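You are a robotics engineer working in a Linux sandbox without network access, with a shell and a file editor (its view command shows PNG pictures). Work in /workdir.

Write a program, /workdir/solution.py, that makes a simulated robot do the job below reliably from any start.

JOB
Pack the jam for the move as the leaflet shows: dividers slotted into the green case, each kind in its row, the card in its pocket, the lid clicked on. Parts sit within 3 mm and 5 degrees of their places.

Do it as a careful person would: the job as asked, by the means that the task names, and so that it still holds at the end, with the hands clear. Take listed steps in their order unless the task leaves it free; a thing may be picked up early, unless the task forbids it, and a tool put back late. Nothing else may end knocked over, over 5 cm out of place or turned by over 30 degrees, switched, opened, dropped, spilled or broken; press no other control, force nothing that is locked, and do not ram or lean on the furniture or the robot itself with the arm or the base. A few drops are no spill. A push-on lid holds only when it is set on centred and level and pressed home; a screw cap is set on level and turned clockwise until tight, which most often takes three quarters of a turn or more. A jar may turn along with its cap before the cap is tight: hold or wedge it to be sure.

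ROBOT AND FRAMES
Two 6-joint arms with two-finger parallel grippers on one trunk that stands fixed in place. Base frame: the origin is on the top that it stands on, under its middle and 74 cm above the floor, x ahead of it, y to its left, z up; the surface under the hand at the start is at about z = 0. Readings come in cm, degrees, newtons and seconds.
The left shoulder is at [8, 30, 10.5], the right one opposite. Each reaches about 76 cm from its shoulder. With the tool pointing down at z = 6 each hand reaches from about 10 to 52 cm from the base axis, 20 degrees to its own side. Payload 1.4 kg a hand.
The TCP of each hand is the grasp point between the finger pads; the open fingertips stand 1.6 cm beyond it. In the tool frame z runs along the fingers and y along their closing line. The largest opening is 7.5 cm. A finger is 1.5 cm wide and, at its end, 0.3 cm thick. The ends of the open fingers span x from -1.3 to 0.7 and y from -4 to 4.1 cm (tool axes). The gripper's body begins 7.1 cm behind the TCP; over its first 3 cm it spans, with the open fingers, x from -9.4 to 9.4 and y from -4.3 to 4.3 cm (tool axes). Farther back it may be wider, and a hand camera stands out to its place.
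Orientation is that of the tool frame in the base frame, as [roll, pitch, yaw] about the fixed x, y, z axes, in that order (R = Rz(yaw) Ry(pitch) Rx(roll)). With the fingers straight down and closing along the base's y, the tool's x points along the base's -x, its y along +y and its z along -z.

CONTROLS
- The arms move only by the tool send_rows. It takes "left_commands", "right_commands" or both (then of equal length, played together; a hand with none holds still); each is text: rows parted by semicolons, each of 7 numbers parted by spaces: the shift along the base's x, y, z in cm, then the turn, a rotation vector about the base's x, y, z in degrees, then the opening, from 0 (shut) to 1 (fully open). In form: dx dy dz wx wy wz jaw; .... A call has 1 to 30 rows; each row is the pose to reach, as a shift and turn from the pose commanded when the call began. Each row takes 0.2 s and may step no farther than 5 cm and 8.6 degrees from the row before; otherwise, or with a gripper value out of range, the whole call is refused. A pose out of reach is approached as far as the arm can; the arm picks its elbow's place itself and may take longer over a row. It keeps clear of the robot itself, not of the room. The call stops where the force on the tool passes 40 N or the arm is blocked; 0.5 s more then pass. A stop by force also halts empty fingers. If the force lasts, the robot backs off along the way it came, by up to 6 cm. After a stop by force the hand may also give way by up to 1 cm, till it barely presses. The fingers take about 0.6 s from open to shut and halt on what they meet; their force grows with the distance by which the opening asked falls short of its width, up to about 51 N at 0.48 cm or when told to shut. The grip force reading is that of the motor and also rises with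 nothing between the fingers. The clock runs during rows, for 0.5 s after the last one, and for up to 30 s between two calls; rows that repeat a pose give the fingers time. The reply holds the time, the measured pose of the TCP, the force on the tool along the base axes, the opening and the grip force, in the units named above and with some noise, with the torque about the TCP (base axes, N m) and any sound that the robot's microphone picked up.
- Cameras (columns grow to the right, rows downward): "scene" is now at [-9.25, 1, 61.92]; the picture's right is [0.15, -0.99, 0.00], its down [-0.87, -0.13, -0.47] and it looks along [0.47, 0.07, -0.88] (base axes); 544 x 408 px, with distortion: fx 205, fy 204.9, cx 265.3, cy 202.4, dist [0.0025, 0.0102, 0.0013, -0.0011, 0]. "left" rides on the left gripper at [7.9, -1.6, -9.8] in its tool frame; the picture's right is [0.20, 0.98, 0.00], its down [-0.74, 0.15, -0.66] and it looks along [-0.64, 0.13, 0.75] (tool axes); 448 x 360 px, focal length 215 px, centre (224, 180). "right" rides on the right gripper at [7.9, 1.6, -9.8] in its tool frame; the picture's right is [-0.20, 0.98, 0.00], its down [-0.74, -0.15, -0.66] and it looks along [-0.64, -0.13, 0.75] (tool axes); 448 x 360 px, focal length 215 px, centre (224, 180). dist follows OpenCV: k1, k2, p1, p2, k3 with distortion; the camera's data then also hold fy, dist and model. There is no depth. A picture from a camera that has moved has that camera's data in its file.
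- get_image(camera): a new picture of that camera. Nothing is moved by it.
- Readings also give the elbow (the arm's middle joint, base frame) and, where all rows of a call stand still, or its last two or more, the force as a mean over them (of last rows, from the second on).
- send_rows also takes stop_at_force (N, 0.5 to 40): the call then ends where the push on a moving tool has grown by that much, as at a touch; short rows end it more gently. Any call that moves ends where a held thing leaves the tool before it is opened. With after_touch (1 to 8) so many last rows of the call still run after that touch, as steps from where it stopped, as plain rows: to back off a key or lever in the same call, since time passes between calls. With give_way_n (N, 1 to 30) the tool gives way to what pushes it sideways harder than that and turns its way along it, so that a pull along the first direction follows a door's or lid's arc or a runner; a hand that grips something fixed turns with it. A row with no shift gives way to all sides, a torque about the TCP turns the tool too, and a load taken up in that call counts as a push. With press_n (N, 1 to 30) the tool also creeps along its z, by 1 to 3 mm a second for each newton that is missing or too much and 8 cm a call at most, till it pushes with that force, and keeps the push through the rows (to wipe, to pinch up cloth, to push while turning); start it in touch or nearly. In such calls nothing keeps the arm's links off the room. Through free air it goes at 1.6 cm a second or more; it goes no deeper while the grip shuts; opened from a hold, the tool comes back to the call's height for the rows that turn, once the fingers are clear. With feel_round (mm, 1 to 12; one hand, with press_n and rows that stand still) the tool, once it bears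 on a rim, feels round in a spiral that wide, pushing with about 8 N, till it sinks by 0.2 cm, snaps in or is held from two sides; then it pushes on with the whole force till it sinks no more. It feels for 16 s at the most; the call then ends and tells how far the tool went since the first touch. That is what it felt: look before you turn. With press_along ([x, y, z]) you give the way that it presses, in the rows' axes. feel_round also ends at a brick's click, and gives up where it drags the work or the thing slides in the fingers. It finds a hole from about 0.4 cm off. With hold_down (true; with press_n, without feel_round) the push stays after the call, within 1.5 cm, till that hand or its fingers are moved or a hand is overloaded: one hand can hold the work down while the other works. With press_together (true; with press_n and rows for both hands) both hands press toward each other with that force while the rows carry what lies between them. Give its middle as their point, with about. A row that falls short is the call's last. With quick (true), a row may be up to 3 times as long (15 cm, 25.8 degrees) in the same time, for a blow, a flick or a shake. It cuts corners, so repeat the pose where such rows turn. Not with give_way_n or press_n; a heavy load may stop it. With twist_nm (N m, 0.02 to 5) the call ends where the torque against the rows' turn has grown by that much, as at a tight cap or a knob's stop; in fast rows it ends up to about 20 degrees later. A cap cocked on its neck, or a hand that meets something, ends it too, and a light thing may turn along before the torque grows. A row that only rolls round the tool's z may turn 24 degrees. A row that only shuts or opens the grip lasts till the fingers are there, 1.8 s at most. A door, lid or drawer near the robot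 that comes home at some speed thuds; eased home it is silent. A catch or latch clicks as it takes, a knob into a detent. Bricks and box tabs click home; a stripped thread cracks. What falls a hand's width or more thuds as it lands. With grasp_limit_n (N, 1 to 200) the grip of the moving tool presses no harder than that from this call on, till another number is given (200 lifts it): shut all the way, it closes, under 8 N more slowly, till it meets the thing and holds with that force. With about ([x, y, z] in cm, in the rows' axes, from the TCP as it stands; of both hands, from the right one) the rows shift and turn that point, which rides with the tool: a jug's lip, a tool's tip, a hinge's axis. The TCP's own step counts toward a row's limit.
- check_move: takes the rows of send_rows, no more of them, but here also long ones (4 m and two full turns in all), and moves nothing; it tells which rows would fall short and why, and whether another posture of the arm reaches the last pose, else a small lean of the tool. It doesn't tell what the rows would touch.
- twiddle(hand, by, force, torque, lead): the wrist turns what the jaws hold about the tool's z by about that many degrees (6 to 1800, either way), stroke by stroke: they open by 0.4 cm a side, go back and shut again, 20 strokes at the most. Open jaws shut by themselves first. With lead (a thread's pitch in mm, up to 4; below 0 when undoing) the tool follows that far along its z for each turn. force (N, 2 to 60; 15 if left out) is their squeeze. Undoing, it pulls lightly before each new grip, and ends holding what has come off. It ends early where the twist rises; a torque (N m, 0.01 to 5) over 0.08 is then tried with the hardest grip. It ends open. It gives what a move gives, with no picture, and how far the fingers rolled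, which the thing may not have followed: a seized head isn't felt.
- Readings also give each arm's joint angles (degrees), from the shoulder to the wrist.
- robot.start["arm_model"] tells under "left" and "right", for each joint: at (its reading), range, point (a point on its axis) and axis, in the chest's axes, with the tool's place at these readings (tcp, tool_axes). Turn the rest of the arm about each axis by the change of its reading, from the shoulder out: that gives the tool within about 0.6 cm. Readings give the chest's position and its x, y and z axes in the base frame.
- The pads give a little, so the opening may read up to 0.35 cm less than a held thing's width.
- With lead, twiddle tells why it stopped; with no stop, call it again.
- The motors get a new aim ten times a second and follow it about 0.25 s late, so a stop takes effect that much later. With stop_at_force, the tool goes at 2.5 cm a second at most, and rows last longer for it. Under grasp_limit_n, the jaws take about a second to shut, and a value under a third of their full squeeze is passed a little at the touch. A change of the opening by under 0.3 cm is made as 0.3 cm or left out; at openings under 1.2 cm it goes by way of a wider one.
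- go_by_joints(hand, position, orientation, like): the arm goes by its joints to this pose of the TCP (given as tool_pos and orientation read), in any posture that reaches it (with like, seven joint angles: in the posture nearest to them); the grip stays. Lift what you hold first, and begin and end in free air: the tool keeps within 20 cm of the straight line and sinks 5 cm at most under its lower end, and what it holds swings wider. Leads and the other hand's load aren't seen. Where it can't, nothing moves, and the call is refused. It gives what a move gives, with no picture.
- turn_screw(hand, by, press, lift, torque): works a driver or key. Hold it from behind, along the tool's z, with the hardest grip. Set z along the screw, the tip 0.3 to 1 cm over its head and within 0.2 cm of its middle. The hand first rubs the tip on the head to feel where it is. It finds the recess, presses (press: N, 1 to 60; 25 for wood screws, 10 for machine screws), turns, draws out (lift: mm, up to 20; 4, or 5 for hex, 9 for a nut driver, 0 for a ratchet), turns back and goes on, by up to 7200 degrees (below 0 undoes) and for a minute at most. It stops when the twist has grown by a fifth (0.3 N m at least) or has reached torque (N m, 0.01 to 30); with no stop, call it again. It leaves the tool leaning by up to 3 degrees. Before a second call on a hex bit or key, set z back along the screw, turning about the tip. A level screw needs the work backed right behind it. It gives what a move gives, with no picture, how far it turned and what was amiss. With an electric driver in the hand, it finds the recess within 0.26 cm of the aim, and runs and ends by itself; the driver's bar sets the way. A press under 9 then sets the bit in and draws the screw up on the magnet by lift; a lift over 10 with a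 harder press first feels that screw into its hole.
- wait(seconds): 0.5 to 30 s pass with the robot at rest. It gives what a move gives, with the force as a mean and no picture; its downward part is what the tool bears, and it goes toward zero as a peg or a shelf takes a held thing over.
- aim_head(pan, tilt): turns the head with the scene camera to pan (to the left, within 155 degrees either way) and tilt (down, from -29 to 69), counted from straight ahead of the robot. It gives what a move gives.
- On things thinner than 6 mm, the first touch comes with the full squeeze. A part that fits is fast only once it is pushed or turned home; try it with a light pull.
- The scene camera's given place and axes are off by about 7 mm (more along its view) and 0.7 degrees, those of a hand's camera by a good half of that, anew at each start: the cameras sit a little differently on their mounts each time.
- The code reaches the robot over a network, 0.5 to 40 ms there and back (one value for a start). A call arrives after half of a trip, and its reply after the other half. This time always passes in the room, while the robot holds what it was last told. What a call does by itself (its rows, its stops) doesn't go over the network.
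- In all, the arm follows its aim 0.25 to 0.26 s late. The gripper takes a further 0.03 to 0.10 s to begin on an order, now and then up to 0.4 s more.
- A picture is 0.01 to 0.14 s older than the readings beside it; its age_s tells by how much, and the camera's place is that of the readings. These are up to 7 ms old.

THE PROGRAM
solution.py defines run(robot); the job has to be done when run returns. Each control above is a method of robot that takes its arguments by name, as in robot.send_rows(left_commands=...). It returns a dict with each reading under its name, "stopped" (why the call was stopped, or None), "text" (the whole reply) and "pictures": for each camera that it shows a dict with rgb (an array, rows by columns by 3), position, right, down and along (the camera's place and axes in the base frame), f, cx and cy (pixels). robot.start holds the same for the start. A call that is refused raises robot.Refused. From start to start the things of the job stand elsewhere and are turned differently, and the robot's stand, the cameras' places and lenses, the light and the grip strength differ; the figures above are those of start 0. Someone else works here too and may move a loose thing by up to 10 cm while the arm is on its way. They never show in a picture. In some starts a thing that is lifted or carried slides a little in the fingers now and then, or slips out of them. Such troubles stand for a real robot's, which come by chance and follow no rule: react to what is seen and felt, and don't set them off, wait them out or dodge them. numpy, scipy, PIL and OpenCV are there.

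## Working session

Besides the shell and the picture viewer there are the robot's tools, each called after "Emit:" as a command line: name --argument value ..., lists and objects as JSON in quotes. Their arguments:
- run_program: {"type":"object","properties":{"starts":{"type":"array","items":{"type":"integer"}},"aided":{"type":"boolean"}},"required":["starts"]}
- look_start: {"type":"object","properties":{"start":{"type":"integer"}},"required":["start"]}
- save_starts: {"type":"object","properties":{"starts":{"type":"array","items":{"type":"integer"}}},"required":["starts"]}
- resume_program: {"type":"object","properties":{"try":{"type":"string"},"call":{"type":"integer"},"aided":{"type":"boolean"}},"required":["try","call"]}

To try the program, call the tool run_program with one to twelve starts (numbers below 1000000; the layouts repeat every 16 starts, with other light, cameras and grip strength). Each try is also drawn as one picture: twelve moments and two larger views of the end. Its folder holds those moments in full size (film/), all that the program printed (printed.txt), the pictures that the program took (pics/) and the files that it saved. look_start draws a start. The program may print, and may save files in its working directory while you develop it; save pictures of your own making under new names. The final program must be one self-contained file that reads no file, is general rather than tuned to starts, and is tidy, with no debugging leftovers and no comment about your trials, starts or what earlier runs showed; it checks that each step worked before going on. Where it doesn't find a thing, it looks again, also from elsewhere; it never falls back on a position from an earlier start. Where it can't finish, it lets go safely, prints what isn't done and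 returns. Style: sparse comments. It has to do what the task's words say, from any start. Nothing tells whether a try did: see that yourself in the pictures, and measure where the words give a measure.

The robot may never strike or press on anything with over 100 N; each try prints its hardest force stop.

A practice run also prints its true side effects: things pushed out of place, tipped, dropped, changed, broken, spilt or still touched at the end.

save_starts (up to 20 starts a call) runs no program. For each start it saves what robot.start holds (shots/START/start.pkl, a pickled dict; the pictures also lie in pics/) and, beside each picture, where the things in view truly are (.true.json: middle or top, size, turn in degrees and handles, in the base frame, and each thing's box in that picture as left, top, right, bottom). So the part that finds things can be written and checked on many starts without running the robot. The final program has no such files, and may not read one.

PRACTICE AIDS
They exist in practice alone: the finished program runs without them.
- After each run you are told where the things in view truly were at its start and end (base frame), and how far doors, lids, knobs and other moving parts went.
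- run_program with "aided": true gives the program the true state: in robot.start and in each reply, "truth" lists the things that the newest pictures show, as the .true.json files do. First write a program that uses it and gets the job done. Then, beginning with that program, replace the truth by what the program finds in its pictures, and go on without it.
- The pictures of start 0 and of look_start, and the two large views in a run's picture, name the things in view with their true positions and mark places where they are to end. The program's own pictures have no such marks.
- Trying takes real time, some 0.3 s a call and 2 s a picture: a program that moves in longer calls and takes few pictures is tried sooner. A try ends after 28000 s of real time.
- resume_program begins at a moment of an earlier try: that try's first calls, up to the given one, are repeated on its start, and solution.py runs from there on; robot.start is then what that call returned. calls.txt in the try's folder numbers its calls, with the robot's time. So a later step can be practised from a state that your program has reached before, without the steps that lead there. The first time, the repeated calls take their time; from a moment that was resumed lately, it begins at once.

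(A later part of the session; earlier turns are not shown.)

```bash
cd /workdir; cat src/job.py
```

```text
# ---------------------------------------------------------------- handling

class Grips:
    """The ways to hold one kind of thing; the fingers close along its y."""

    def __init__(self, height, width, opening, weight, offset=0.0, best_lean=None, step=180, leans=range(-15, 36, 5)):
        self.point, self.width, self.opening = np.array([-offset, 0, height]), width, opening
        self.release, self.weight, self.leans = max(width + 0.7, 1.4), weight, np.array(leans)
        self.tool = pose(spin(1, -self.leans) @ DOWN, self.point) @ pose(p=-PAD)
        self.cost = np.zeros(len(leans)) if best_lean is None else ((self.leans - best_lean) / 20) ** 2
        self.turns = flat(0, 0, np.arange(0, 360, step))


GRIPS = {**dict.fromkeys(('white divider', 'blue divider'), Grips(3.3, 0.3, 2.0, 0.2, 1.3, -5)),
         **dict.fromkeys(KINDS, Grips(6.3, 4.5, 6.2, 1.25, 0, 5, 15, range(-15, 56, 5))),
         'card': Grips(6.0, 0.3, 2.0, 0.1, -2.0, -8), 'lid': Grips(4.5, 1.6, 4.0, 1.8, 0, 0)}
BODY_GRIPS = Grips(3.8, 4.9, 7.0, 1.25, leans=np.outer([-1, 1], [40, 45, 50, 55, 70, 90, 110, 130]).ravel())


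def grips_for(thing):
    return BODY_GRIPS if thing.fallen else GRIPS[thing.name]


class Site:
    """A place for a thing: it goes in from the height `clear` and meets its seat's mouth at `entry`."""

    def __init__(self, carrier, local, entry=0.0, clear=JAR_TOP, lead=0.0):
        self.carrier, self.local, self.entry, self.clear = carrier, local, entry, clear
        self.seat = local[2, 3] if carrier else 0.0
        self.lead, self.thing, self.tries = np.array([0, lead]), None, 0

    @property
    def T(self):
        return self.carrier.T @ self.local if self.carrier else self.local


class Packer(World):
    VIEWS = [(0, 14, 0, 0), (-3, 13, 5, 60), (-2, 12, 0, 100), (-6, 16, 25, 0),
             (4, 13, -15, 0), (-3, 13, 5, -60), (-2, 12, 0, -100)]

    # Getting to know the arms

    def view(self, arm, thing, back, height, lean, turn):
        """Joint angles from which the hand's camera sees a thing, as near to the wish as they can be."""
        away = thing.xy - arm.chain.base[:2]
        bearing = np.degrees(np.arctan2(away[1], away[0]))
        for pull in range(0, 30, 3):
            T = flat(*thing.xy, bearing) @ flat(-pull, 0, turn * max(1 - pull / 25, 0.2))
            q, more = arm.solve_leaning(T @ pose(spin(1, -lean) @ DOWN, (-back, 0, height)), np.zeros(3), 5)
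            if more < 25 and arm.clearance(q) > 3.5:
                return q
        raise Trouble('the %s hand cannot get a view of the %s' % (arm.name, thing.name))

    def calibrate(self, arm):
        """Learns the arm's errors from views of the case."""
        seen = 0
        for wish in self.VIEWS:
            arm.travel(self.view(arm, self.case, *wish))
            pic = arm.look()
            fit, accept = self.measure(pic, self.case, (12, 6, 3, 2, 2))
            if fit.share < 0.5 or not seen:
                self.belief.loosen(self.case.slot, np.multiply((1, 1, 3), seen > 0))
                start = self.search(pic, self.case, self.case.spot, 6, 0.5, range(-12, 13, 3))[1]
                fit, accept = self.measure(pic, self.case, (20, 12, 6, 3, 2, 2), start)
            if fit.share > 0.5 and fit.count > 35:
                accept()
                self.turn_to_pocket(self.pocket_evidence(pic))
                seen += 1
        arm.park()
        return seen > 3

    # Planning

    def rate(self, arm, thing, T, upright, clear, width, carrier):
        """Cost of each turn and grip for a thing at T that must rise upright, then to `clear`."""
        grips = grips_for(thing)
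        tool = T[..., None, None, :, :] @ grips.turns[:, None] @ grips.tool
        q = arm.solve(tool)
        margin = np.minimum(arm.chain.margin(q), arm.chain.margin(arm.solve(shift(z=upright) @ tool)))
        cost, ok = np.full(margin.shape, np.inf), (margin > 2) & ((carrier is None) | (np.abs(grips.leans) <= 35))
        if ok.any():
            lean = arm.solve_leaning(shift(z=clear) @ tool[ok], PAD, 3)[1]
            inside = carrier is self.case and thing in self.plates
            room = self.working_room(arm, q[ok], width, [thing] + [self.case] * inside)
            cost[ok] = (4 / margin[ok] + (lean / 15) ** 2 + np.where(room > 0, 0.3 / (room + 0.1), np.inf)
                        + (q[ok][:, 5] / 90) ** 2 * 0.5 + (q[ok][:, 4] / 30) ** 2)
        return cost

    def working_room(self, arm, q, width, ignore):
        others = [a for a in self.arms if a is not arm]
        poses = [a.q for a in others]
        for a in others:
            a.q = a.parking()
        room = arm.clearance(q, width, ignore)
        for a, before in zip(others, poses):
            a.q = before
        return room

    def opening(self, thing):
        grips = grips_for(thing)
        return grips.release if thing.carrier is self.case else grips.opening

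    def rate_pick(self, arm, thing, T=None):
        """For the thing where it is, or at poses T on the table."""
        T, carrier = (thing.T, thing.carrier) if T is None else (T, None)
        upright = {self.rack: 1.8, self.case: RIM}.get(carrier, 0.6)
        return self.rate(arm, thing, T, upright, 6, self.opening(thing), carrier)

    def rate_put(self, arm, thing, site):
        return self.rate(arm, thing, site.T, site.entry + 0.6 - site.seat, site.clear + 1 - site.seat,
                         grips_for(thing).release, site.carrier)

    def plan(self, things, sites):
        """The cheapest (cost, arm, thing, site, turn, grip) that takes a thing straight to a site."""
        plans = []
        for arm in self.arms:
            puts = [self.rate_put(arm, things[0], site).min(0) for site in sites]
            for thing in things:
                picks = self.rate_pick(arm, thing) + grips_for(thing).cost
                for site, put in zip(sites, puts):
                    cost = picks + put
                    plans.append((cost.min(), arm, thing, site) + np.unravel_index(cost.argmin(), cost.shape))
        return min(plans, key=lambda plan: plan[0])

    def stopovers(self, thing, sites):
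        """Free poses on the table, and what it costs each arm and grip to go by way of them."""
        grips, step = grips_for(thing), 4 if thing.fallen else 3
        yaws = range(0, 360, 45) if thing.fallen else [0] if thing in self.jars else range(0, 180, 30)
        x, y = np.meshgrid(np.arange(12, 42, step), np.arange(-36, 37, step))
        poses = np.concatenate([flat(x.ravel(), y.ravel(), yaw) for yaw in yaws])
        poses = np.concatenate([poses, poses @ thing.rest]) if thing.fallen else poses
        plans = apply(poses, np.vstack([thing.skin, thing.middle])) * [1, 1, 0] + UP * 2.1
        poses = poses[self.room(plans, [thing]).min(-1) > 2]
        if not len(poses):
            raise Trouble('there is no room to set down the %s' % thing.name)
        there = [self.rate_pick(arm, thing, poses).min(1) + grips.cost for arm in self.arms]
        if thing.fallen:
            righting = 20 + np.min(there, 0)[:, np.abs(grips.leans) < 55].min(1)
            onward = norm(poses[:, :2, 3] - self.case.xy) / 20 + np.where(tilt(poses) > 45, righting, 0)
        elif sites:
            onward = np.min([(cost + self.rate_put(arm, thing, site).min(0)).min(1)
                             for arm, cost in zip(self.arms, there) for site in sites], 0)
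        else:
            onward = np.zeros(len(poses))
        return poses, {arm: cost + onward[:, None] for arm, cost in zip(self.arms, there)}

    def relay(self, things, sites):
        """The cheapest plan that takes a thing to a stopover; a fallen jar is stood up on the way."""
        plans = []
        for thing in things:
            poses, costs = self.stopovers(thing, sites)
            for arm in self.arms:
                cost = self.rate_pick(arm, thing) + costs[arm][:, None]
                spot, turn, grip = np.unravel_index(cost.argmin(), cost.shape)
                plans.append((cost.min(), arm, thing, Site(None, poses[spot]), turn, grip))
        return min(plans, key=lambda plan: plan[0])

    def stopover_for_load(self, arm, sites):
        poses, costs = self.stopovers(arm.held, sites)
        return Site(None, poses[costs[arm][:, self.grip_of(arm.held)].argmin()])

    # Looking

    def sight(self, pic, thing, span=0.0):
        """Corrects the place of a thing on the table, and the arm's errors, from a hand's picture."""
        turns = range(-18, 19, 6) if thing.fallen else range(-6, 7, 3)
        start = self.search(pic, thing, thing.spot, span, 0.3, turns)[1] if span else None
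        fit, accept = self.measure(pic, thing, start=start)
        good = fit.share > (0.35 if self.lid.carrier else 0.45) and fit.count > 15
        if good:
            accept()
        return good

    def follow_up(self, arm, thing, span=0.0):
        """Looks at a thing that may have been shifted a little; returns the picture."""
        pic = clear = arm.look()
        if self.lid.carrier:
            clear = pic.unveiled(apply(inv(pic.T) @ self.lid.T, self.lid.skin))
        self.belief.loosen(thing.slot, (0.03, 0.03, 0.1))
        if not self.sight(clear, thing, span):
            self.belief.loosen(thing.slot, (1, 1, 3))
            if not self.sight(clear, thing, 2.4):
                raise Lost(thing)
        pic.T = clear.T
        return pic

    def check_load(self, arm, pic, first=False):
        """Makes sure of the thing in the hand, and notices where it has slid in the fingers."""
        thing, point = arm.held, grips_for(arm.held).point
        near, local = self.refit(pic, thing, point, (0.15, 0.03, 0.1, 0.15, 0.4, 0.15))
        if near.share < 0.65:
            fits = [self.refit(pic, thing, point, (0.3, 0.03, 0.3, 0.15, 2.5, 0.15), guess=np.array([x, 0, z, 0, a, 0]))
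                    for x, z, a in itertools.product((-0.6, 0, 0.6), (0, -0.6), (-14, -7, 0, 7, 14))]
            wide, slid = max(fits, key=lambda fit: fit[0].share - 0.002 * tilt(inv(thing.local) @ fit[1]))
            if wide.share > max(0.7, near.share + 0.2):
                thing.local = slid
                return
        if near.share < 0.3 and arm.width < 0.08:
            raise Lost(arm.drop(), 'slipped out of the fingers')
        if near.share > 0.6 and norm(near.x[:3]) > 0.15 or near.share > 0.3 and first:
            thing.local = local

    def misfit(self, arm, thing, site):
        """How a thing that stands in its seat is off, and how well it is seen there."""
        pic = self.follow_up(arm, self.case)
        carrier, local = thing.carrier, thing.local
        thing.ride(self.case, site.local)
        sigma = (0.3, 0.3, 0.001, 0.1, 0.1, 0.1) if thing in self.jars else (0.1, 0.1, 0.2, 1.5, 1, 0.5)
        fit = self.refit(pic, thing, np.zeros(3), sigma, (12, 6, 3, 2, 2))[0]
        thing.ride(carrier, local)
        return fit.x, fit.share

    # Taking and setting down

    def make_way(self, arm):
        for other in self.arms:
            if other is not arm:
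                other.park()

    def hover(self, arm, T, pivot):
        q, lean = arm.solve_leaning(T, pivot, 3)
        if np.isinf(lean):
            raise Trouble('the %s arm cannot reach' % arm.name)
        arm.travel(q)

    def rise(self, arm, height):
        """Straight up until the pads, or the load's foot, are at a height."""
        pivot, low = (arm.held.local[:3, 3], arm.held.bottom) if arm.held else (PAD, apply(arm.T, PAD)[2])
        if low < height:
            arm.line(shift(z=height - low) @ arm.T, pivot)

    def approach(self, arm, thing, turn, grip):
        grips, base = grips_for(thing), thing.carrier or thing
        self.make_way(arm)
        arm.open_to(self.opening(thing))
        tool = thing.T @ grips.turns[turn] @ grips.tool[grip]
        self.hover(arm, shift(z=max(4.0, 10.3 - tool[2, 3])) @ tool, PAD)
        pic = self.follow_up(arm, base, 2.4)
        for jar in self.jars:
            if jar is not thing and jar.known and not jar.carrier and norm(jar.xy - thing.xy) < 13:
                self.sight(pic, jar, 1.2)

    def take(self, arm, thing, turn, grip):
        grips, base = grips_for(thing), thing.carrier or thing

        def tool(z=0.0):
            return shift(z=z) @ thing.T @ grips.turns[turn] @ grips.tool[grip]

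        arm.line(tool(2.3), PAD)
        self.follow_up(arm, base)
        arm.settle(tool(2.3), PAD, 0.25, 2)
        arm.line(tool(), PAD, 1.0)
        self.follow_up(arm, base)
        if arm.settle(tool(), PAD, 0.15, 2) > 0.6:
            raise Trouble('the fingers do not get down to the %s' % thing.name)
        bottom = thing.bottom
        self.grasp(arm, thing, thing.T @ grips.turns[turn])
        if base is self.case:
            arm.line(shift(z=RIM + 0.5 - bottom) @ arm.T, thing.local[:3, 3], 1.0)
        self.rise(arm, 8.0)
        self.check_load(arm, arm.look(), True)

    def grasp(self, arm, thing, T):
        """Shuts the fingers on a thing at pose T; the pads centre it and square it up."""
        grips, local = grips_for(thing), inv(arm.T) @ T
        arm.open_to(0)
        if abs(arm.width - grips.width) > 0.6 or arm.width < 0.08:
            arm.open_to(self.opening(thing))
            raise Lost(thing, 'was missed by the fingers')
        pitch = np.degrees(np.arctan2(-local[0, 2], -local[2, 2]))
        thing.ride(arm, pose(spin(1, pitch) @ DOWN, apply(local, grips.point) * [1, 0, 1]) @ pose(p=-grips.point))
        arm.held, arm.held_width, arm.lift = thing, arm.width, grips.weight

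    def put(self, arm, site):
        thing = arm.held
        cost = self.rate_put(arm, thing, site)[:, self.grip_of(thing)]
        if np.isinf(cost.min()):
            raise Trouble('the %s cannot be set down as it is held' % thing.name)
        turn = grips_for(thing).turns[cost.argmin()]

        def at(z, aside=site.lead):
            """The tool's pose and pivot that hold the thing's foot at height z over the site."""
            T = shift(z=z - site.seat) @ site.T @ shift(*aside) @ turn @ inv(thing.local)
            return T, thing.local[:3, 3]

        self.make_way(arm)
        self.hover(arm, *at(max(site.clear + 1, 8)))
        if site.carrier:
            self.insert(arm, site, at)
        if thing is self.lid and site.carrier:
            self.press_lid(arm)
        else:
            self.set_down(arm, site, at)
        self.let_go(arm, site)
        for _ in range(3 if thing in self.jars and site.carrier else 0):
            off, share = self.misfit(arm, thing, site)
            if share < 0.4 or norm(off[:2]) < 0.15:
                break
            self.grasp(arm, thing, site.T @ twist(off) @ turn)
            self.set_down(arm, site, at)
            self.let_go(arm, site)
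        self.rise(arm, max(10.0, apply(arm.T, PAD)[2] + 3))
        if site.carrier:
            self.check_seat(arm, thing, site)

    def insert(self, arm, site, at):
        """Lines the load up over its seat and feels it in, a little aside where it catches."""
        thing = arm.held

        def look():
            self.check_load(arm, self.follow_up(arm, self.case))

        look()
        arm.settle(*at(site.clear + 0.8), 0.4, 2)
        for aside in site.lead + [(0, 0), (0, 0), (0, -0.15), (0.15, 0), (-0.15, 0), (0, 0.2), (0.3, 0), (-0.3, 0)]:
            arm.line(*at(site.entry + 0.6, aside), 1.0)
            for _ in range(2):
                look()
                arm.settle(*at(site.entry + 0.6, aside), 0.06 if thing in self.plates else 0.1)
            z = max(site.entry - 1.2, site.seat + 0.2)
            arm.line(*at(z, aside), 0.5)
            if thing.T[2, 3] > (z + site.entry) / 2:
                continue
            if thing is not self.lid:
                arm.line(*at(site.seat + 0.4), 1.0)
            if thing.T[2, 3] < site.seat + 1.1:
                return look()
        raise Trouble('the %s does not go in' % thing.name)

    def set_down(self, arm, site, at):
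        """Lowers the load onto its seat; a jar is set down again until it stands in the middle."""
        thing, aside = arm.held, np.zeros(2)
        centred = thing in self.jars and site.carrier
        for _ in range(4):
            arm.lift = grips_for(thing).weight
            arm.line(*at(site.seat + 0.4, aside), 1.0)
            within = 0.08 if centred else 0.3
            if thing.bottom > site.seat + 1.3 or arm.settle(*at(site.seat + 0.3, aside), within, 2) > 1:
                raise Trouble('something is in the way of the %s' % thing.name)
            arm.lift = 0.0
            arm.line(*at(site.seat - 0.2, aside), 0.5)
            off, share = self.misfit(arm, thing, site) if centred else (None, 0)
            if share < 0.4 or norm(off[:2]) < 0.11:
                return
            aside = np.clip(aside - 0.7 * off[:2], -0.5, 0.5)

    def grip_of(self, thing):
        lean = np.degrees(np.arctan2(-thing.local[0, 2], -thing.local[2, 2]))
        return np.abs(grips_for(thing).leans - lean).argmin()

    def let_go(self, arm, site):
        thing, arm.held, arm.lift = arm.held, None, 0.0
        arm.open_to(grips_for(thing).release)
        if site.carrier:
            thing.ride(site.carrier, site.local)
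        else:
            fallen = tilt(site.T) > 45
            thing.stand(site.T @ inv(thing.rest) if fallen else site.T, (0.3, 0.3, 1), fallen)

    def check_seat(self, arm, thing, site):
        """Counts a site as filled once its thing is seen there; a jar off the middle is set again."""
        off, share = self.misfit(arm, thing, site)
        for wish in self.VIEWS[:3]:
            if share < 0.4:
                arm.travel(self.view(arm, self.case, *wish))
                off, share = self.misfit(arm, thing, site)
        if share < 0.4:
            raise Lost(thing, 'is not seen in its place')
        thing.ride(site.carrier, site.local @ twist(off))
        site.tries += 1
        if thing not in self.jars or norm(off[:3]) < 0.2 or site.tries > 2:
            site.thing = thing

    def press_lid(self, arm):
        """Presses harder and harder until the lid snaps on, then tries it with a light pull."""
        self.heard, force = '', 0.0
        arm.lift, arm.bias = 0.0, np.zeros(6)
        rest = np.tile(arm.solve(shift(z=LID_SEAT + 0.1 - self.lid.T[2, 3]) @ arm.T), (5, 1))
        while force < 36 and 'snap' not in self.heard:
            if arm.send(rest, -np.linspace(force, force + 4, 5)):
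                force = 0.0
                break
            force += 4
        arm.send(rest, np.linspace(-force, 0, 5))
        height = self.lid.T[2, 3]
        arm.send(rest, np.linspace(2, 5, 5))
        held = self.lid.T[2, 3] - height < 0.45
        arm.send(rest)
        if not held:
            raise Trouble('the lid does not click on')

    # The job

    def bring(self, things, sites):
        """Takes one of the things one step toward one of the sites."""
        for arm in self.arms:
            if arm.held:
                costs = [self.rate_put(arm, arm.held, site)[:, self.grip_of(arm.held)].min() for site in sites]
                if arm.held.fallen or np.isinf(min(costs)):
                    return self.put(arm, self.stopover_for_load(arm, sites))
                return self.put(arm, sites[np.argmin(costs)])
        if any(thing.fallen for thing in things):
            plan = self.relay([thing for thing in things if thing.fallen], sites)
        else:
            plan = self.plan(things, sites)
            if plan[0] > 9 and not things[0].carrier:
                self.look_around()
                plan = min(self.plan(things, sites), self.relay(things, sites), key=lambda p: p[0])
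        if np.isinf(plan[0]):
            raise Trouble('no arm can bring the %s' % things[0].name)
        _, arm, thing, site, turn, grip = plan
        self.approach(arm, thing, turn, grip)
        self.take(arm, thing, turn, grip)
        self.put(arm, site)

    def steps(self):
        case, plates = self.case, self.plates
        places = [flat(0, CELL / 2), flat(0, -CELL / 2), flat(CELL / 2, 0, 90), flat(-CELL / 2, 0, 90)]
        for plate, place in zip(plates, places):
            yield [plate], [Site(case, place @ shift(z=FLOOR), RIM, RIM)]
        yield plates[4:], [Site(case, flat(0, POCKET, 0, FLOOR), 3.1, RIM, -0.12)]
        for name, row in zip(KINDS, (CELL, 0, -CELL)):
            yield ([jar for jar in self.jars if jar.name == name],
                   [Site(case, flat(x, row, 0, FLOOR), RIM, FLOOR + JAR_TOP) for x in (-CELL, 0, CELL)])
        yield [self.lid], [Site(case, flat(0, 0, 0, LID_SEAT), RIM + 0.3, FLOOR + JAR_TOP)]

    def prepare(self):
        for arm in self.arms:
            arm.calibrate_camera()
        before = self.scene_pictures()
        self.find_leaflet(before)
        self.find_case(before)
        for arm in self.arms:
            arm.park()
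        for arm in self.arms:
            if not (self.case.known and self.calibrate(arm)):
                self.find_case(self.scene_pictures())
                if not (self.case.known and self.calibrate(arm)):
                    raise Trouble('the case is not found')
        pictures = self.scene_pictures()
        self.head = self.calibrate_head(pictures)
        for pic in before + pictures:
            pic.T = pic.T @ self.head
        self.find_leaflet(pictures)
        self.survey(before + pictures)

    def look_around(self):
        """Finds everything anew; what the parked arms hide is sought with the arms elsewhere."""
        pictures = []
        for bearing in (100, 45, 0):
            for arm in self.arms:
                self.rise(arm, 9.0)
                arm.park(bearing)
            pictures += self.scene_pictures()
            self.survey(pictures)
            if all(thing.known for thing in self.things if thing is not self.rack):
                break

    def fill(self, things, sites):
        trouble, troubles = Trouble('the %s does not stay in its place' % things[0].name), 0
        for _ in range(4 + 4 * len(sites)):
            loose = [t for t in things if t in self.present() and all(site.thing is not t for site in sites)]
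            try:
                if not loose or not self.case.known:
                    raise Trouble('the %s is not found' % (self.case if loose else things[0]).name)
                self.bring([t for t in loose if t.carrier is self.case] or loose, [s for s in sites if not s.thing])
            except Trouble as error:
                trouble, troubles = error, troubles + 1
                if troubles > 3 + len(sites):
                    break
                self.recover(trouble)
            if all(site.thing for site in sites):
                return
        raise trouble

    def recover(self, trouble):
        if isinstance(trouble, Lost) and trouble.thing.known:
            self.refuted.append(apply(trouble.thing.T, [(0, 0, 0), 2 * trouble.thing.middle]))
            trouble.thing.lose()
        self.look_around()

    def finish(self):
        """Sets down whatever a hand still holds, and clears the hands."""
        for arm in self.arms:
            with contextlib.suppress(Trouble, self.robot.Refused):
                if arm.held:
                    self.put(arm, self.stopover_for_load(arm, []))
            with contextlib.suppress(Trouble, self.robot.Refused):
                if arm.held:
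                    arm.line(shift(z=-arm.held.bottom) @ arm.T, PAD, 0.5)
                    arm.open_to(grips_for(arm.drop()).release)
                self.rise(arm, 10.0)
                arm.park()


def run(robot):
    packer = Packer(robot)
    steps = list(packer.steps())
    try:
        packer.prepare()
        while steps:
            packer.fill(*steps[0])
            steps.pop(0)
    except (Trouble, robot.Refused) as trouble:
        print('Stopped: %s. Not in place: %s.' % (trouble, ', '.join(things[0].name for things, _ in steps)))
    packer.finish()
```

```bash
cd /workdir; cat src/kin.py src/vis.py
```

```text
"""Packs jam jars into a case: dividers, card, jars by rows, lid. Lengths in cm, angles in degrees."""
import contextlib
import copy
import itertools

import numpy as np
import cv2
from scipy.spatial.transform import Rotation

# ---------------------------------------------------------------- poses

UP = np.array([0.0, 0.0, 1.0])
DOWN = np.diag([-1.0, 1.0, -1.0])


def norm(v):
    return np.linalg.norm(v, axis=-1)


def ramp(x, lo, hi):
    return np.clip((x - lo) / (hi - lo), 0, 1)


def wrap(angle, period=360):
    return (angle + period / 2) % period - period / 2


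def spin(axis, angle):
    """Rotation matrices about a coordinate axis."""
    a = np.radians(angle)
    R = np.zeros(np.shape(a) + (3, 3))
    i, j = (axis + 1) % 3, (axis + 2) % 3
    R[..., axis, axis] = 1
    R[..., i, i] = R[..., j, j] = np.cos(a)
    R[..., j, i] = np.sin(a)
    R[..., i, j] = -np.sin(a)
    return R


def pose(R=np.eye(3), p=(0, 0, 0)):
    T = np.zeros(np.broadcast_shapes(np.shape(R)[:-2], np.shape(p)[:-1]) + (4, 4))
    T[..., :3, :3], T[..., :3, 3], T[..., 3, 3] = R, p, 1
    return T


def shift(x=0.0, y=0.0, z=0.0):
    return pose(p=np.stack(np.broadcast_arrays(x, y, z), -1))


def flat(x, y, yaw=0.0, z=0.0):
    return shift(x, y, z) @ pose(spin(2, yaw))


def inv(T):
    R = np.swapaxes(T[..., :3, :3], -1, -2)
    return pose(R, -(R @ T[..., :3, 3:])[..., 0])


def apply(T, points):
    """Points (n, 3) moved by one pose or by a stack of poses."""
    moved = np.asarray(points, float) @ np.swapaxes(T[..., :3, :3], -1, -2)
    return moved + (T[:3, 3] if T.ndim == 2 else T[..., None, :3, 3])


def twist(x):
    """Pose from a shift and a rotation vector."""
    return pose(cv2.Rodrigues(np.radians(x[3:6]))[0], x[:3])


def gap(A, B):
    """Shift and rotation vector, in base axes, that lead from pose A to pose B."""
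    turn = Rotation.from_matrix(B[..., :3, :3] @ np.swapaxes(A[..., :3, :3], -1, -2))
    return np.concatenate([B[..., :3, 3] - A[..., :3, 3], turn.as_rotvec(degrees=True)], -1)


def moved(T, x):
    """Pose T shifted and turned about its own origin, in base axes."""
    return pose(twist(x)[:3, :3] @ T[..., :3, :3], T[..., :3, 3] + x[:3])


def heading(T):
    return np.degrees(np.arctan2(T[..., 1, 0], T[..., 0, 0]))


def tilt(T):
    return np.degrees(np.arccos(np.clip(T[..., 2, 2], -1, 1)))


# ---------------------------------------------------------------- arm geometry

class Chain:
    """Closed-form kinematics of one arm; both arms use the right arm's signs."""
    SHOULDER, UPPER, FOREARM, WRIST = (2.0, 0, 10.5), 26.4, (24.5, 0, 6.0), 7.4
    TOOL = np.array([4.4, 0, 16.63])
    FLANGE = spin(1, 90)
    JOINTS = [0, 1, 3, 4, 5, 6]

    def __init__(self, model):
        self.base = np.r_[model['point'][0][:2], 0]
        self.side = np.sign(self.base[1])
        signs = np.array([-self.side, 1, 1, 1, -self.side, -self.side])
        limits = (np.array(model['range'])[self.JOINTS].T - [0, 0, 0, 0, 90, 0]) * signs
        self.lo, self.hi = np.sort(limits, axis=0)

    def links(self, q):
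        """Tool poses, and the places of shoulder, elbow and both wrist joints."""
        R = spin(2, q[..., 0])
        pitch = np.cumsum(q[..., 1:4] - [0, 90, 0], -1)
        points = [self.base + R @ self.SHOULDER]
        for i, link in enumerate([(0, 0, self.UPPER), self.FOREARM, (self.WRIST, 0, 0)]):
            points.append(points[-1] + R @ spin(1, pitch[..., i]) @ link)
        R = R @ spin(1, pitch[..., 2]) @ spin(2, -q[..., 4]) @ spin(0, q[..., 5]) @ self.FLANGE
        return pose(R, points[-1] + R @ self.TOOL), np.stack(points, -2)

    def fk(self, q):
        return self.links(q)[0]

    def ik(self, T):
        """Joint angles, whatever their limits; a pose that is too far gives a straight elbow."""
        wrist = T[..., :3, 3] - T[..., :3, :3] @ self.TOOL - self.base
        yaw = np.arctan2(wrist[..., 1], wrist[..., 0])
        M = spin(2, -np.degrees(yaw)) @ T[..., :3, :3] @ self.FLANGE.T
        pitch = np.arctan2(-M[..., 2, 0], M[..., 0, 0])
        r = norm(wrist[..., :2]) - self.WRIST * np.cos(pitch) - self.SHOULDER[0]
        z = wrist[..., 2] + self.WRIST * np.sin(pitch) - self.SHOULDER[2]
        a, b = self.UPPER, norm(self.FOREARM)
        bend = np.arccos(np.clip((r * r + z * z - a * a - b * b) / (2 * a * b), -1, 1))
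        upper = np.arctan2(r, z) - np.arctan2(b * np.sin(bend), a + b * np.cos(bend))
        elbow = bend + np.arctan2(self.FOREARM[2], self.FOREARM[0])
        return np.degrees(np.stack([yaw, upper, elbow, pitch - upper - elbow + np.pi / 2,
                                    -np.arcsin(np.clip(M[..., 1, 0], -1, 1)),
                                    np.arctan2(-M[..., 1, 2], M[..., 1, 1])], -1))

    def margin(self, q):
        """Degrees left to the nearest joint limit or to a nearly straight elbow."""
        return np.minimum(np.minimum(q - self.lo, self.hi - q).min(-1), q[..., 2] - 30)


# ---------------------------------------------------------------- colours

def chroma(c):
    return np.log((c[..., 0] + 6) / (c[..., 1] + 6)), np.log((c[..., 2] + 6) / (c[..., 1] + 6))


def green(c):
    r, b = chroma(c)
    return ramp(-r, -0.04, 0.16) * ramp(b, 0.08, 0.0)


def blue(c):
    r, b = chroma(c)
    return ramp(b - r, 0.0, 0.4) * ramp(-r, -0.06, 0.04) * ramp(b, -0.04, 0.04)


def red(c):
    r, b = chroma(c)
    return ramp(r + 0.5 * b, 0.1, 0.35) * ramp(b, 0.1, 0.02)


def yellow(c):
    r, b = chroma(c)
    glare = ramp(c @ [-1, 2, -1], 22, 40) * ramp(c[..., 0], 225, 248)
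    return np.maximum(ramp(-r - 0.5 * b, 0.03, 0.18) * ramp(r, -0.1, -0.02) * ramp(-b, 0.28, 0.42), glare)


def purple(c):
    r, b = chroma(c)
    return ramp(b, 0.0, 0.14) * ramp(r, -0.02, 0.07)


def pale(c):
    r, b = chroma(c)
    return ramp(b, -0.34, -0.12) * ramp(np.abs(r - 0.05), 0.3, 0.15) * ramp(b, 0.15, 0.05)


def hue(c):
    """Any change of this marks an edge."""
    return np.stack(chroma(c) + (0.5 * bright(c),), -1) * 1.5


def bright(c):
    return np.log(c.mean(-1) + 8)


def jam(c):
    return -0.8 * np.log(c[..., 2] + 15)


def dark(c):
    return -np.log(c.max(-1) + 25)


# ---------------------------------------------------------------- pictures

class Picture:
    def __init__(self, shot):
        self.rgb = shot['rgb'].astype(np.float32)
        self.f = np.array([shot['f'], shot.get('fy', shot['f'])])
        self.centre = np.array([shot['cx'], shot['cy']]) - 0.5
        self.dist = np.array(shot.get('dist', np.zeros(5)), float)
        axes = Rotation.from_matrix(np.c_[shot['right'], shot['down'], shot['along']])
        self.T = pose(axes.as_matrix(), shot['position'])
        self.size = np.array(self.rgb.shape[1::-1])
        self.hidden, self.arm = np.zeros(self.rgb.shape[:2], np.uint8), None

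    def distort(self, xy):
        if not self.dist.any():
            return xy
        k1, k2, p1, p2, k3 = self.dist[:5]
        x, y = xy[..., 0], xy[..., 1]
        r2 = np.minimum(x * x + y * y, 4)
        g = 1 + r2 * (k1 + r2 * (k2 + r2 * k3))
        return np.stack([x * g + 2 * p1 * x * y + p2 * (r2 + 2 * x * x),
                         y * g + 2 * p2 * x * y + p1 * (r2 + 2 * y * y)], -1)

    def project(self, points):
        """Pixels of points given in the camera's frame."""
        return self.distort(points[..., :2] / np.maximum(points[..., 2:], 0.3)) * self.f + self.centre

    def pixels(self, points):
        return self.project(apply(inv(self.T), points))

    def rays(self, uv):
        xy = want = (uv - self.centre) / self.f
        for _ in range(8 if self.dist.any() else 0):
            xy = xy + want - self.distort(xy)
        return np.concatenate([xy, np.ones(xy.shape[:-1] + (1,))], -1)

    def on_plane(self, uv, z):
        d = self.rays(uv) @ self.T[:3, :3].T
        return self.T[:3, 3] + d * ((z - self.T[2, 3]) / np.minimum(d[..., 2], -1e-3))[..., None]

    def sample(self, uv, image=None):
        image = self.rgb if image is None else image
        grid = uv.reshape(len(uv), -1, 2).astype(np.float32)
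        values = cv2.remap(image, grid, None, cv2.INTER_LINEAR, borderMode=cv2.BORDER_REPLICATE)
        return values.reshape(uv.shape[:-1] + image.shape[2:])

    def shows(self, uv, border=2):
        inside = ((uv >= border) & (uv <= self.size - 1 - border)).all(-1)
        ij = np.clip(np.rint(uv), 0, self.size - 1).astype(int)
        return inside & (self.hidden[ij[..., 1], ij[..., 0]] == 0)

    def hull(self, points):
        return cv2.convexHull(np.rint(np.clip(self.project(points), -5000, 5000)).astype(np.int32))

    def hide(self, points, margin):
        """Marks the convex hull of points in the camera's frame as covered."""
        cv2.fillConvexPoly(self.hidden, self.hull(points), 1)
        cv2.polylines(self.hidden, [self.hull(points)], True, 1, 2 * margin + 1)

    def unveiled(self, points):
        """A copy without the haze of a clear sheet that spans points in the camera's frame."""
        pic, mask = copy.copy(self), cv2.fillConvexPoly(np.zeros_like(self.hidden), self.hull(points), 1)
        veil = np.percentile(self.rgb[(mask > 0) & (self.hidden == 0)], 12, axis=0)
        pic.rgb = np.where(mask[..., None], np.clip((self.rgb - 0.85 * veil) * 2, 0, 255), self.rgb).astype(np.float32)
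        return pic

    def edges(self, uv, normal, key, reach):
        """Distance along each normal to where `key` drops, and how clear that drop is."""
        reach = np.ceil(reach)
        s = np.arange(-reach - 4, reach + 4.1, 0.5)
        line = uv[:, None] + s[:, None] * normal[:, None]
        side = normal[:, None, ::-1] * [1, -1]
        profile = sum(self.sample(line + t * side) for t in (-1, 0, 1)) / 3
        value, seen = key(profile), self.shows(line, 0)
        n, i = len(s) - 16, np.arange(len(uv))
        drop = sum(value[:, 8 - k:8 - k + n] - value[:, 8 + k:8 + k + n] for k in (1, 2, 3, 4)) / 4
        drop = norm(drop) if drop.ndim == 3 else drop
        drop = drop * (seen[:, 4:4 + n] & seen[:, 12:12 + n])
        k = np.argmax(drop * (1 - 0.5 * (s[8:-8] / reach) ** 2), 1)
        # The place itself comes from the slope of the light, which blur does not shift.
        window = (profile[i[:, None], k[:, None] + np.arange(17)] / 255) ** 2.2
        level = np.einsum('nsc,nc->ns', window, window[:, 3:6].mean(1) - window[:, 11:14].mean(1))
        slope = np.maximum(level[:, :-2] - level[:, 2:], 0)
        slope /= slope.max(1, keepdims=True) + 1e-12
        at, x = np.zeros(len(uv)), np.arange(-7, 8) * 0.5
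        for _ in range(4):
            w = slope ** 2 * np.exp(-0.5 * ((x - at[:, None]) / 1.2) ** 2) + 1e-9
            at = (w * x).sum(1) / w.sum(1)
        return s[k + 8] + at, drop[i, k] * (np.abs(at) < 2.5)


class Fit:
    """Fits parameters x, zero on average with covariance `prior`, so that outlines meet edges.

    outlines(x, close) lists (key, points, normals); place(x) is the pose of the points in the camera.
    """

    def __init__(self, pic, outlines, place, prior, reaches, x=None):
        L = np.linalg.cholesky(prior)
        self.x = np.zeros(len(L)) if x is None else x
        self.cov, self.share, self.count = prior, 0.0, 0
        for reach in reaches:
            groups = [g for g in outlines(self.x, reach <= 3) if len(g[1])]
            if not groups:
                self.share, self.count = 0.0, 0
                return
            points, normals = (np.vstack([g[i] for g in groups]) for i in (1, 2))

            def across(x):
                return (pic.project(apply(place(x), points)) * normals).sum(1)

            found = np.hstack([pic.edges(pic.project(apply(place(self.x), p)), n, key, reach)
                               for key, p, n in groups])
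            want, trust = across(self.x) + found[0], ramp(found[1], 0.08, 0.3)
            for scale in (1, 0.5, 0.25, 0.2):
                now = across(self.x)
                J = np.stack([across(self.x + d) - now for d in L.T * 1e-3], 1) * 1e3
                miss = want - now
                w = trust / (1 + (miss / max(scale * reach, 0.6)) ** 2) ** 2 / max(0.9, 0.3 * reach) ** 2
                H = J.T @ (w[:, None] * J) + np.eye(len(L))
                self.x = self.x + L @ np.linalg.solve(H, J.T @ (w * miss) - np.linalg.solve(L, self.x))
            good = (trust > 0.3) & (np.abs(want - across(self.x)) < 1.1)
            self.cov, self.share, self.count = L @ np.linalg.inv(H) @ L.T, good.mean(), good.sum()


# ---------------------------------------------------------------- shapes

def picture_normals(pic, T, points, ways):
    """Pixels of edge points, the edges' normals there, and whether the edges are usable."""
    P = apply(T, points)
    uv = pic.project(P)
    along = pic.project(P + 0.05 * ways @ T[:3, :3].T) - uv
    length = norm(along) + 1e-9
    usable = (P[:, 2] > 2) & pic.shows(uv) & (length * P[:, 2] > 0.005 * pic.f[0])
    return uv, along[:, ::-1] * [1, -1] / length[:, None], usable


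class Boxes:
    """A shape of one colour, made of boxes (x0, x1, y0, y1, z0, z1)."""

    def __init__(self, boxes, key, spacing=0.5, usable=None, crease=None, close=None, clear=False, rounding=0.0):
        boxes = np.array(boxes, float) + np.tile([rounding, -rounding], 3)
        self.lo, self.hi, self.key, self.crease = boxes[:, 0::2], boxes[:, 1::2], key, crease
        self.close, self.clear, self.rounding = close or key, clear, rounding
        points, ways = [], []
        for lo, hi in zip(self.lo, self.hi):
            for way in np.eye(3):
                n = int((hi - lo) @ way / spacing) or int(close is not None)
                for u, v in ((0, 0), (0, 1), (1, 0), (1, 1)):
                    corner = u * np.roll(way, 1) + v * np.roll(way, 2)
                    points.append(lo + (hi - lo) * (corner + np.outer(np.arange(n) + 0.5, way) / max(n, 1)))
                    ways.append(np.tile(way, (n, 1)))
        points, ways = np.vstack(points), np.vstack(ways)
        keep = usable(points) if usable else slice(None)
        self.points, self.ways = points[keep], ways[keep]

    def hits(self, T, rays):
        """Depth and face axis that camera rays meet; T is the shape's pose in the camera."""
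        origin, d = inv(T)[:3, 3], rays @ T[:3, :3]
        d = np.where(np.abs(d) < 1e-9, 1e-9, d)[:, None]
        a, b = (self.lo - origin) / d, (self.hi - origin) / d
        near = np.minimum(a, b)
        t = near.max(2)
        t = np.where((t < np.maximum(a, b).min(2)) & (t > 0), t, np.inf)
        i, k = np.arange(len(rays)), t.argmin(1)
        return t[i, k], near[i, k].argmax(1)

    def depth(self, T, rays):
        return self.hits(T, rays)[0]

    def outline(self, pic, T, close):
        """Visible edges as (key, points, picture normals that point out of the key)."""
        uv, n, ok = picture_normals(pic, T, self.points, self.ways)
        z = apply(T, self.points)[:, 2]
        ok[ok] = self.depth(T, pic.rays(uv[ok])) > z[ok] - 0.03
        points, uv, n, z = self.points[ok], uv[ok], n[ok], z[ok]
        depth, face = map(np.array, zip(*[self.hits(T, pic.rays(uv + s * n)) for s in (-1.6, -0.1, 0.1, 1.6)]))
        hit = np.isfinite(depth)
        groups = [(self.close if close else self.key, hit[1] & ~hit[2] & ~hit[3], hit[2] & ~hit[1] & ~hit[0])]
        if self.crease:
            top = (face == 2) & (np.abs(depth - z) < 0.8)
            wall = hit & (face != 2) & self.crease(points)
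            groups.append((bright, top[:2].all(0) & wall[2:].all(0), top[2:].all(0) & wall[:2].all(0)))
        groups = [(key, a | b, np.where(a[:, None], n, -n)) for key, a, b in groups]
        out = np.c_[groups[0][2], -(groups[0][2] * pic.rays(uv)[:, :2]).sum(1)]
        points = points + self.rounding * (out / norm(out)[:, None]) @ T[:3, :3]
        return [(key, points[used], normals[used]) for key, used, normals in groups]


class Round:
    """A jar: cylinders (radius, z0, z1) on one axis, the last of them the cap."""

    def __init__(self, cylinders, key):
        self.radius, self.z0, self.z1 = np.array(cylinders, float).T
        self.key, self.clear = key, False

    def depths(self, T, rays):
        origin, d = inv(T)[:3, 3], rays @ T[:3, :3]
        a, b = (d[:, :2] ** 2).sum(1)[:, None] + 1e-12, (d[:, :2] @ origin[:2])[:, None]
        room = b * b - a * (origin[:2] @ origin[:2] - self.radius ** 2)
        root = np.sqrt(np.maximum(room, 0))
        ends = [(z - origin[2]) / (d[:, 2:] + 1e-12) for z in (self.z0, self.z1)]
        near = np.maximum((-b - root) / a, np.minimum(*ends))
        far = np.minimum((-b + root) / a, np.maximum(*ends))
        return np.where((room > 0) & (near < far) & (near > 0), near, np.inf)

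    def depth(self, T, rays):
        return self.depths(T, rays).min(1)

    def outline(self, pic, T, close):
        eye, ring = inv(T)[:3, 3], spin(2, np.arange(0, 360, 5))[:, :, 0]
        top, neck, radius = self.z1[-1], self.z0[-1], self.radius[-1]
        wall, face = ring @ eye > radius, eye[2] > top
        spread = np.degrees(np.arccos(min(radius / (norm(eye[:2]) + 1e-6), 1)))
        flanks = spin(2, np.degrees(np.arctan2(eye[1], eye[0])) + np.array([spread, -spread]))[:, :, 0]

        def edge(key, out, r, z, inward, width=0.0):
            """Edge points whose key lies toward `inward`, in a band at least `width` pixels wide."""
            points = out * r + np.multiply.outer(z, UP)
            ways = np.tile(UP, (len(out), 1)) if np.ndim(z) else np.cross(UP, out)
            uv, n, ok = picture_normals(pic, T, points, ways)
            band = (n * (uv - pic.project(apply(T, points + inward)))).sum(1)
            ok &= np.abs(band) > width
            return hue if close else key, points[ok], (n * np.sign(band)[:, None])[ok]

        def flank(key, r, heights):
            out = np.repeat(flanks, len(heights), 0)
            return edge(key, out, r, np.tile(heights, 2), -out, 0 if spread > 30 else np.inf)

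        rim = ring[wall != face]
        groups = [edge(self.key, rim, radius - 0.02, top - 0.05, -rim if face else -UP),
                  flank(self.key, radius, np.linspace(neck + 0.2, top - 0.3, 4)),
                  flank(jam, self.radius[0] - 0.02, np.linspace(1.5, neck - 0.9, 7)),
                  edge(hue, ring[wall & (eye[2] > neck - 2)], radius, neck, 1.1 * UP, 4.5)]
        return groups + [edge(hue, ring[wall & face], radius - 0.02, top - 0.05, -1.1 * UP, 4.5)] * close
```

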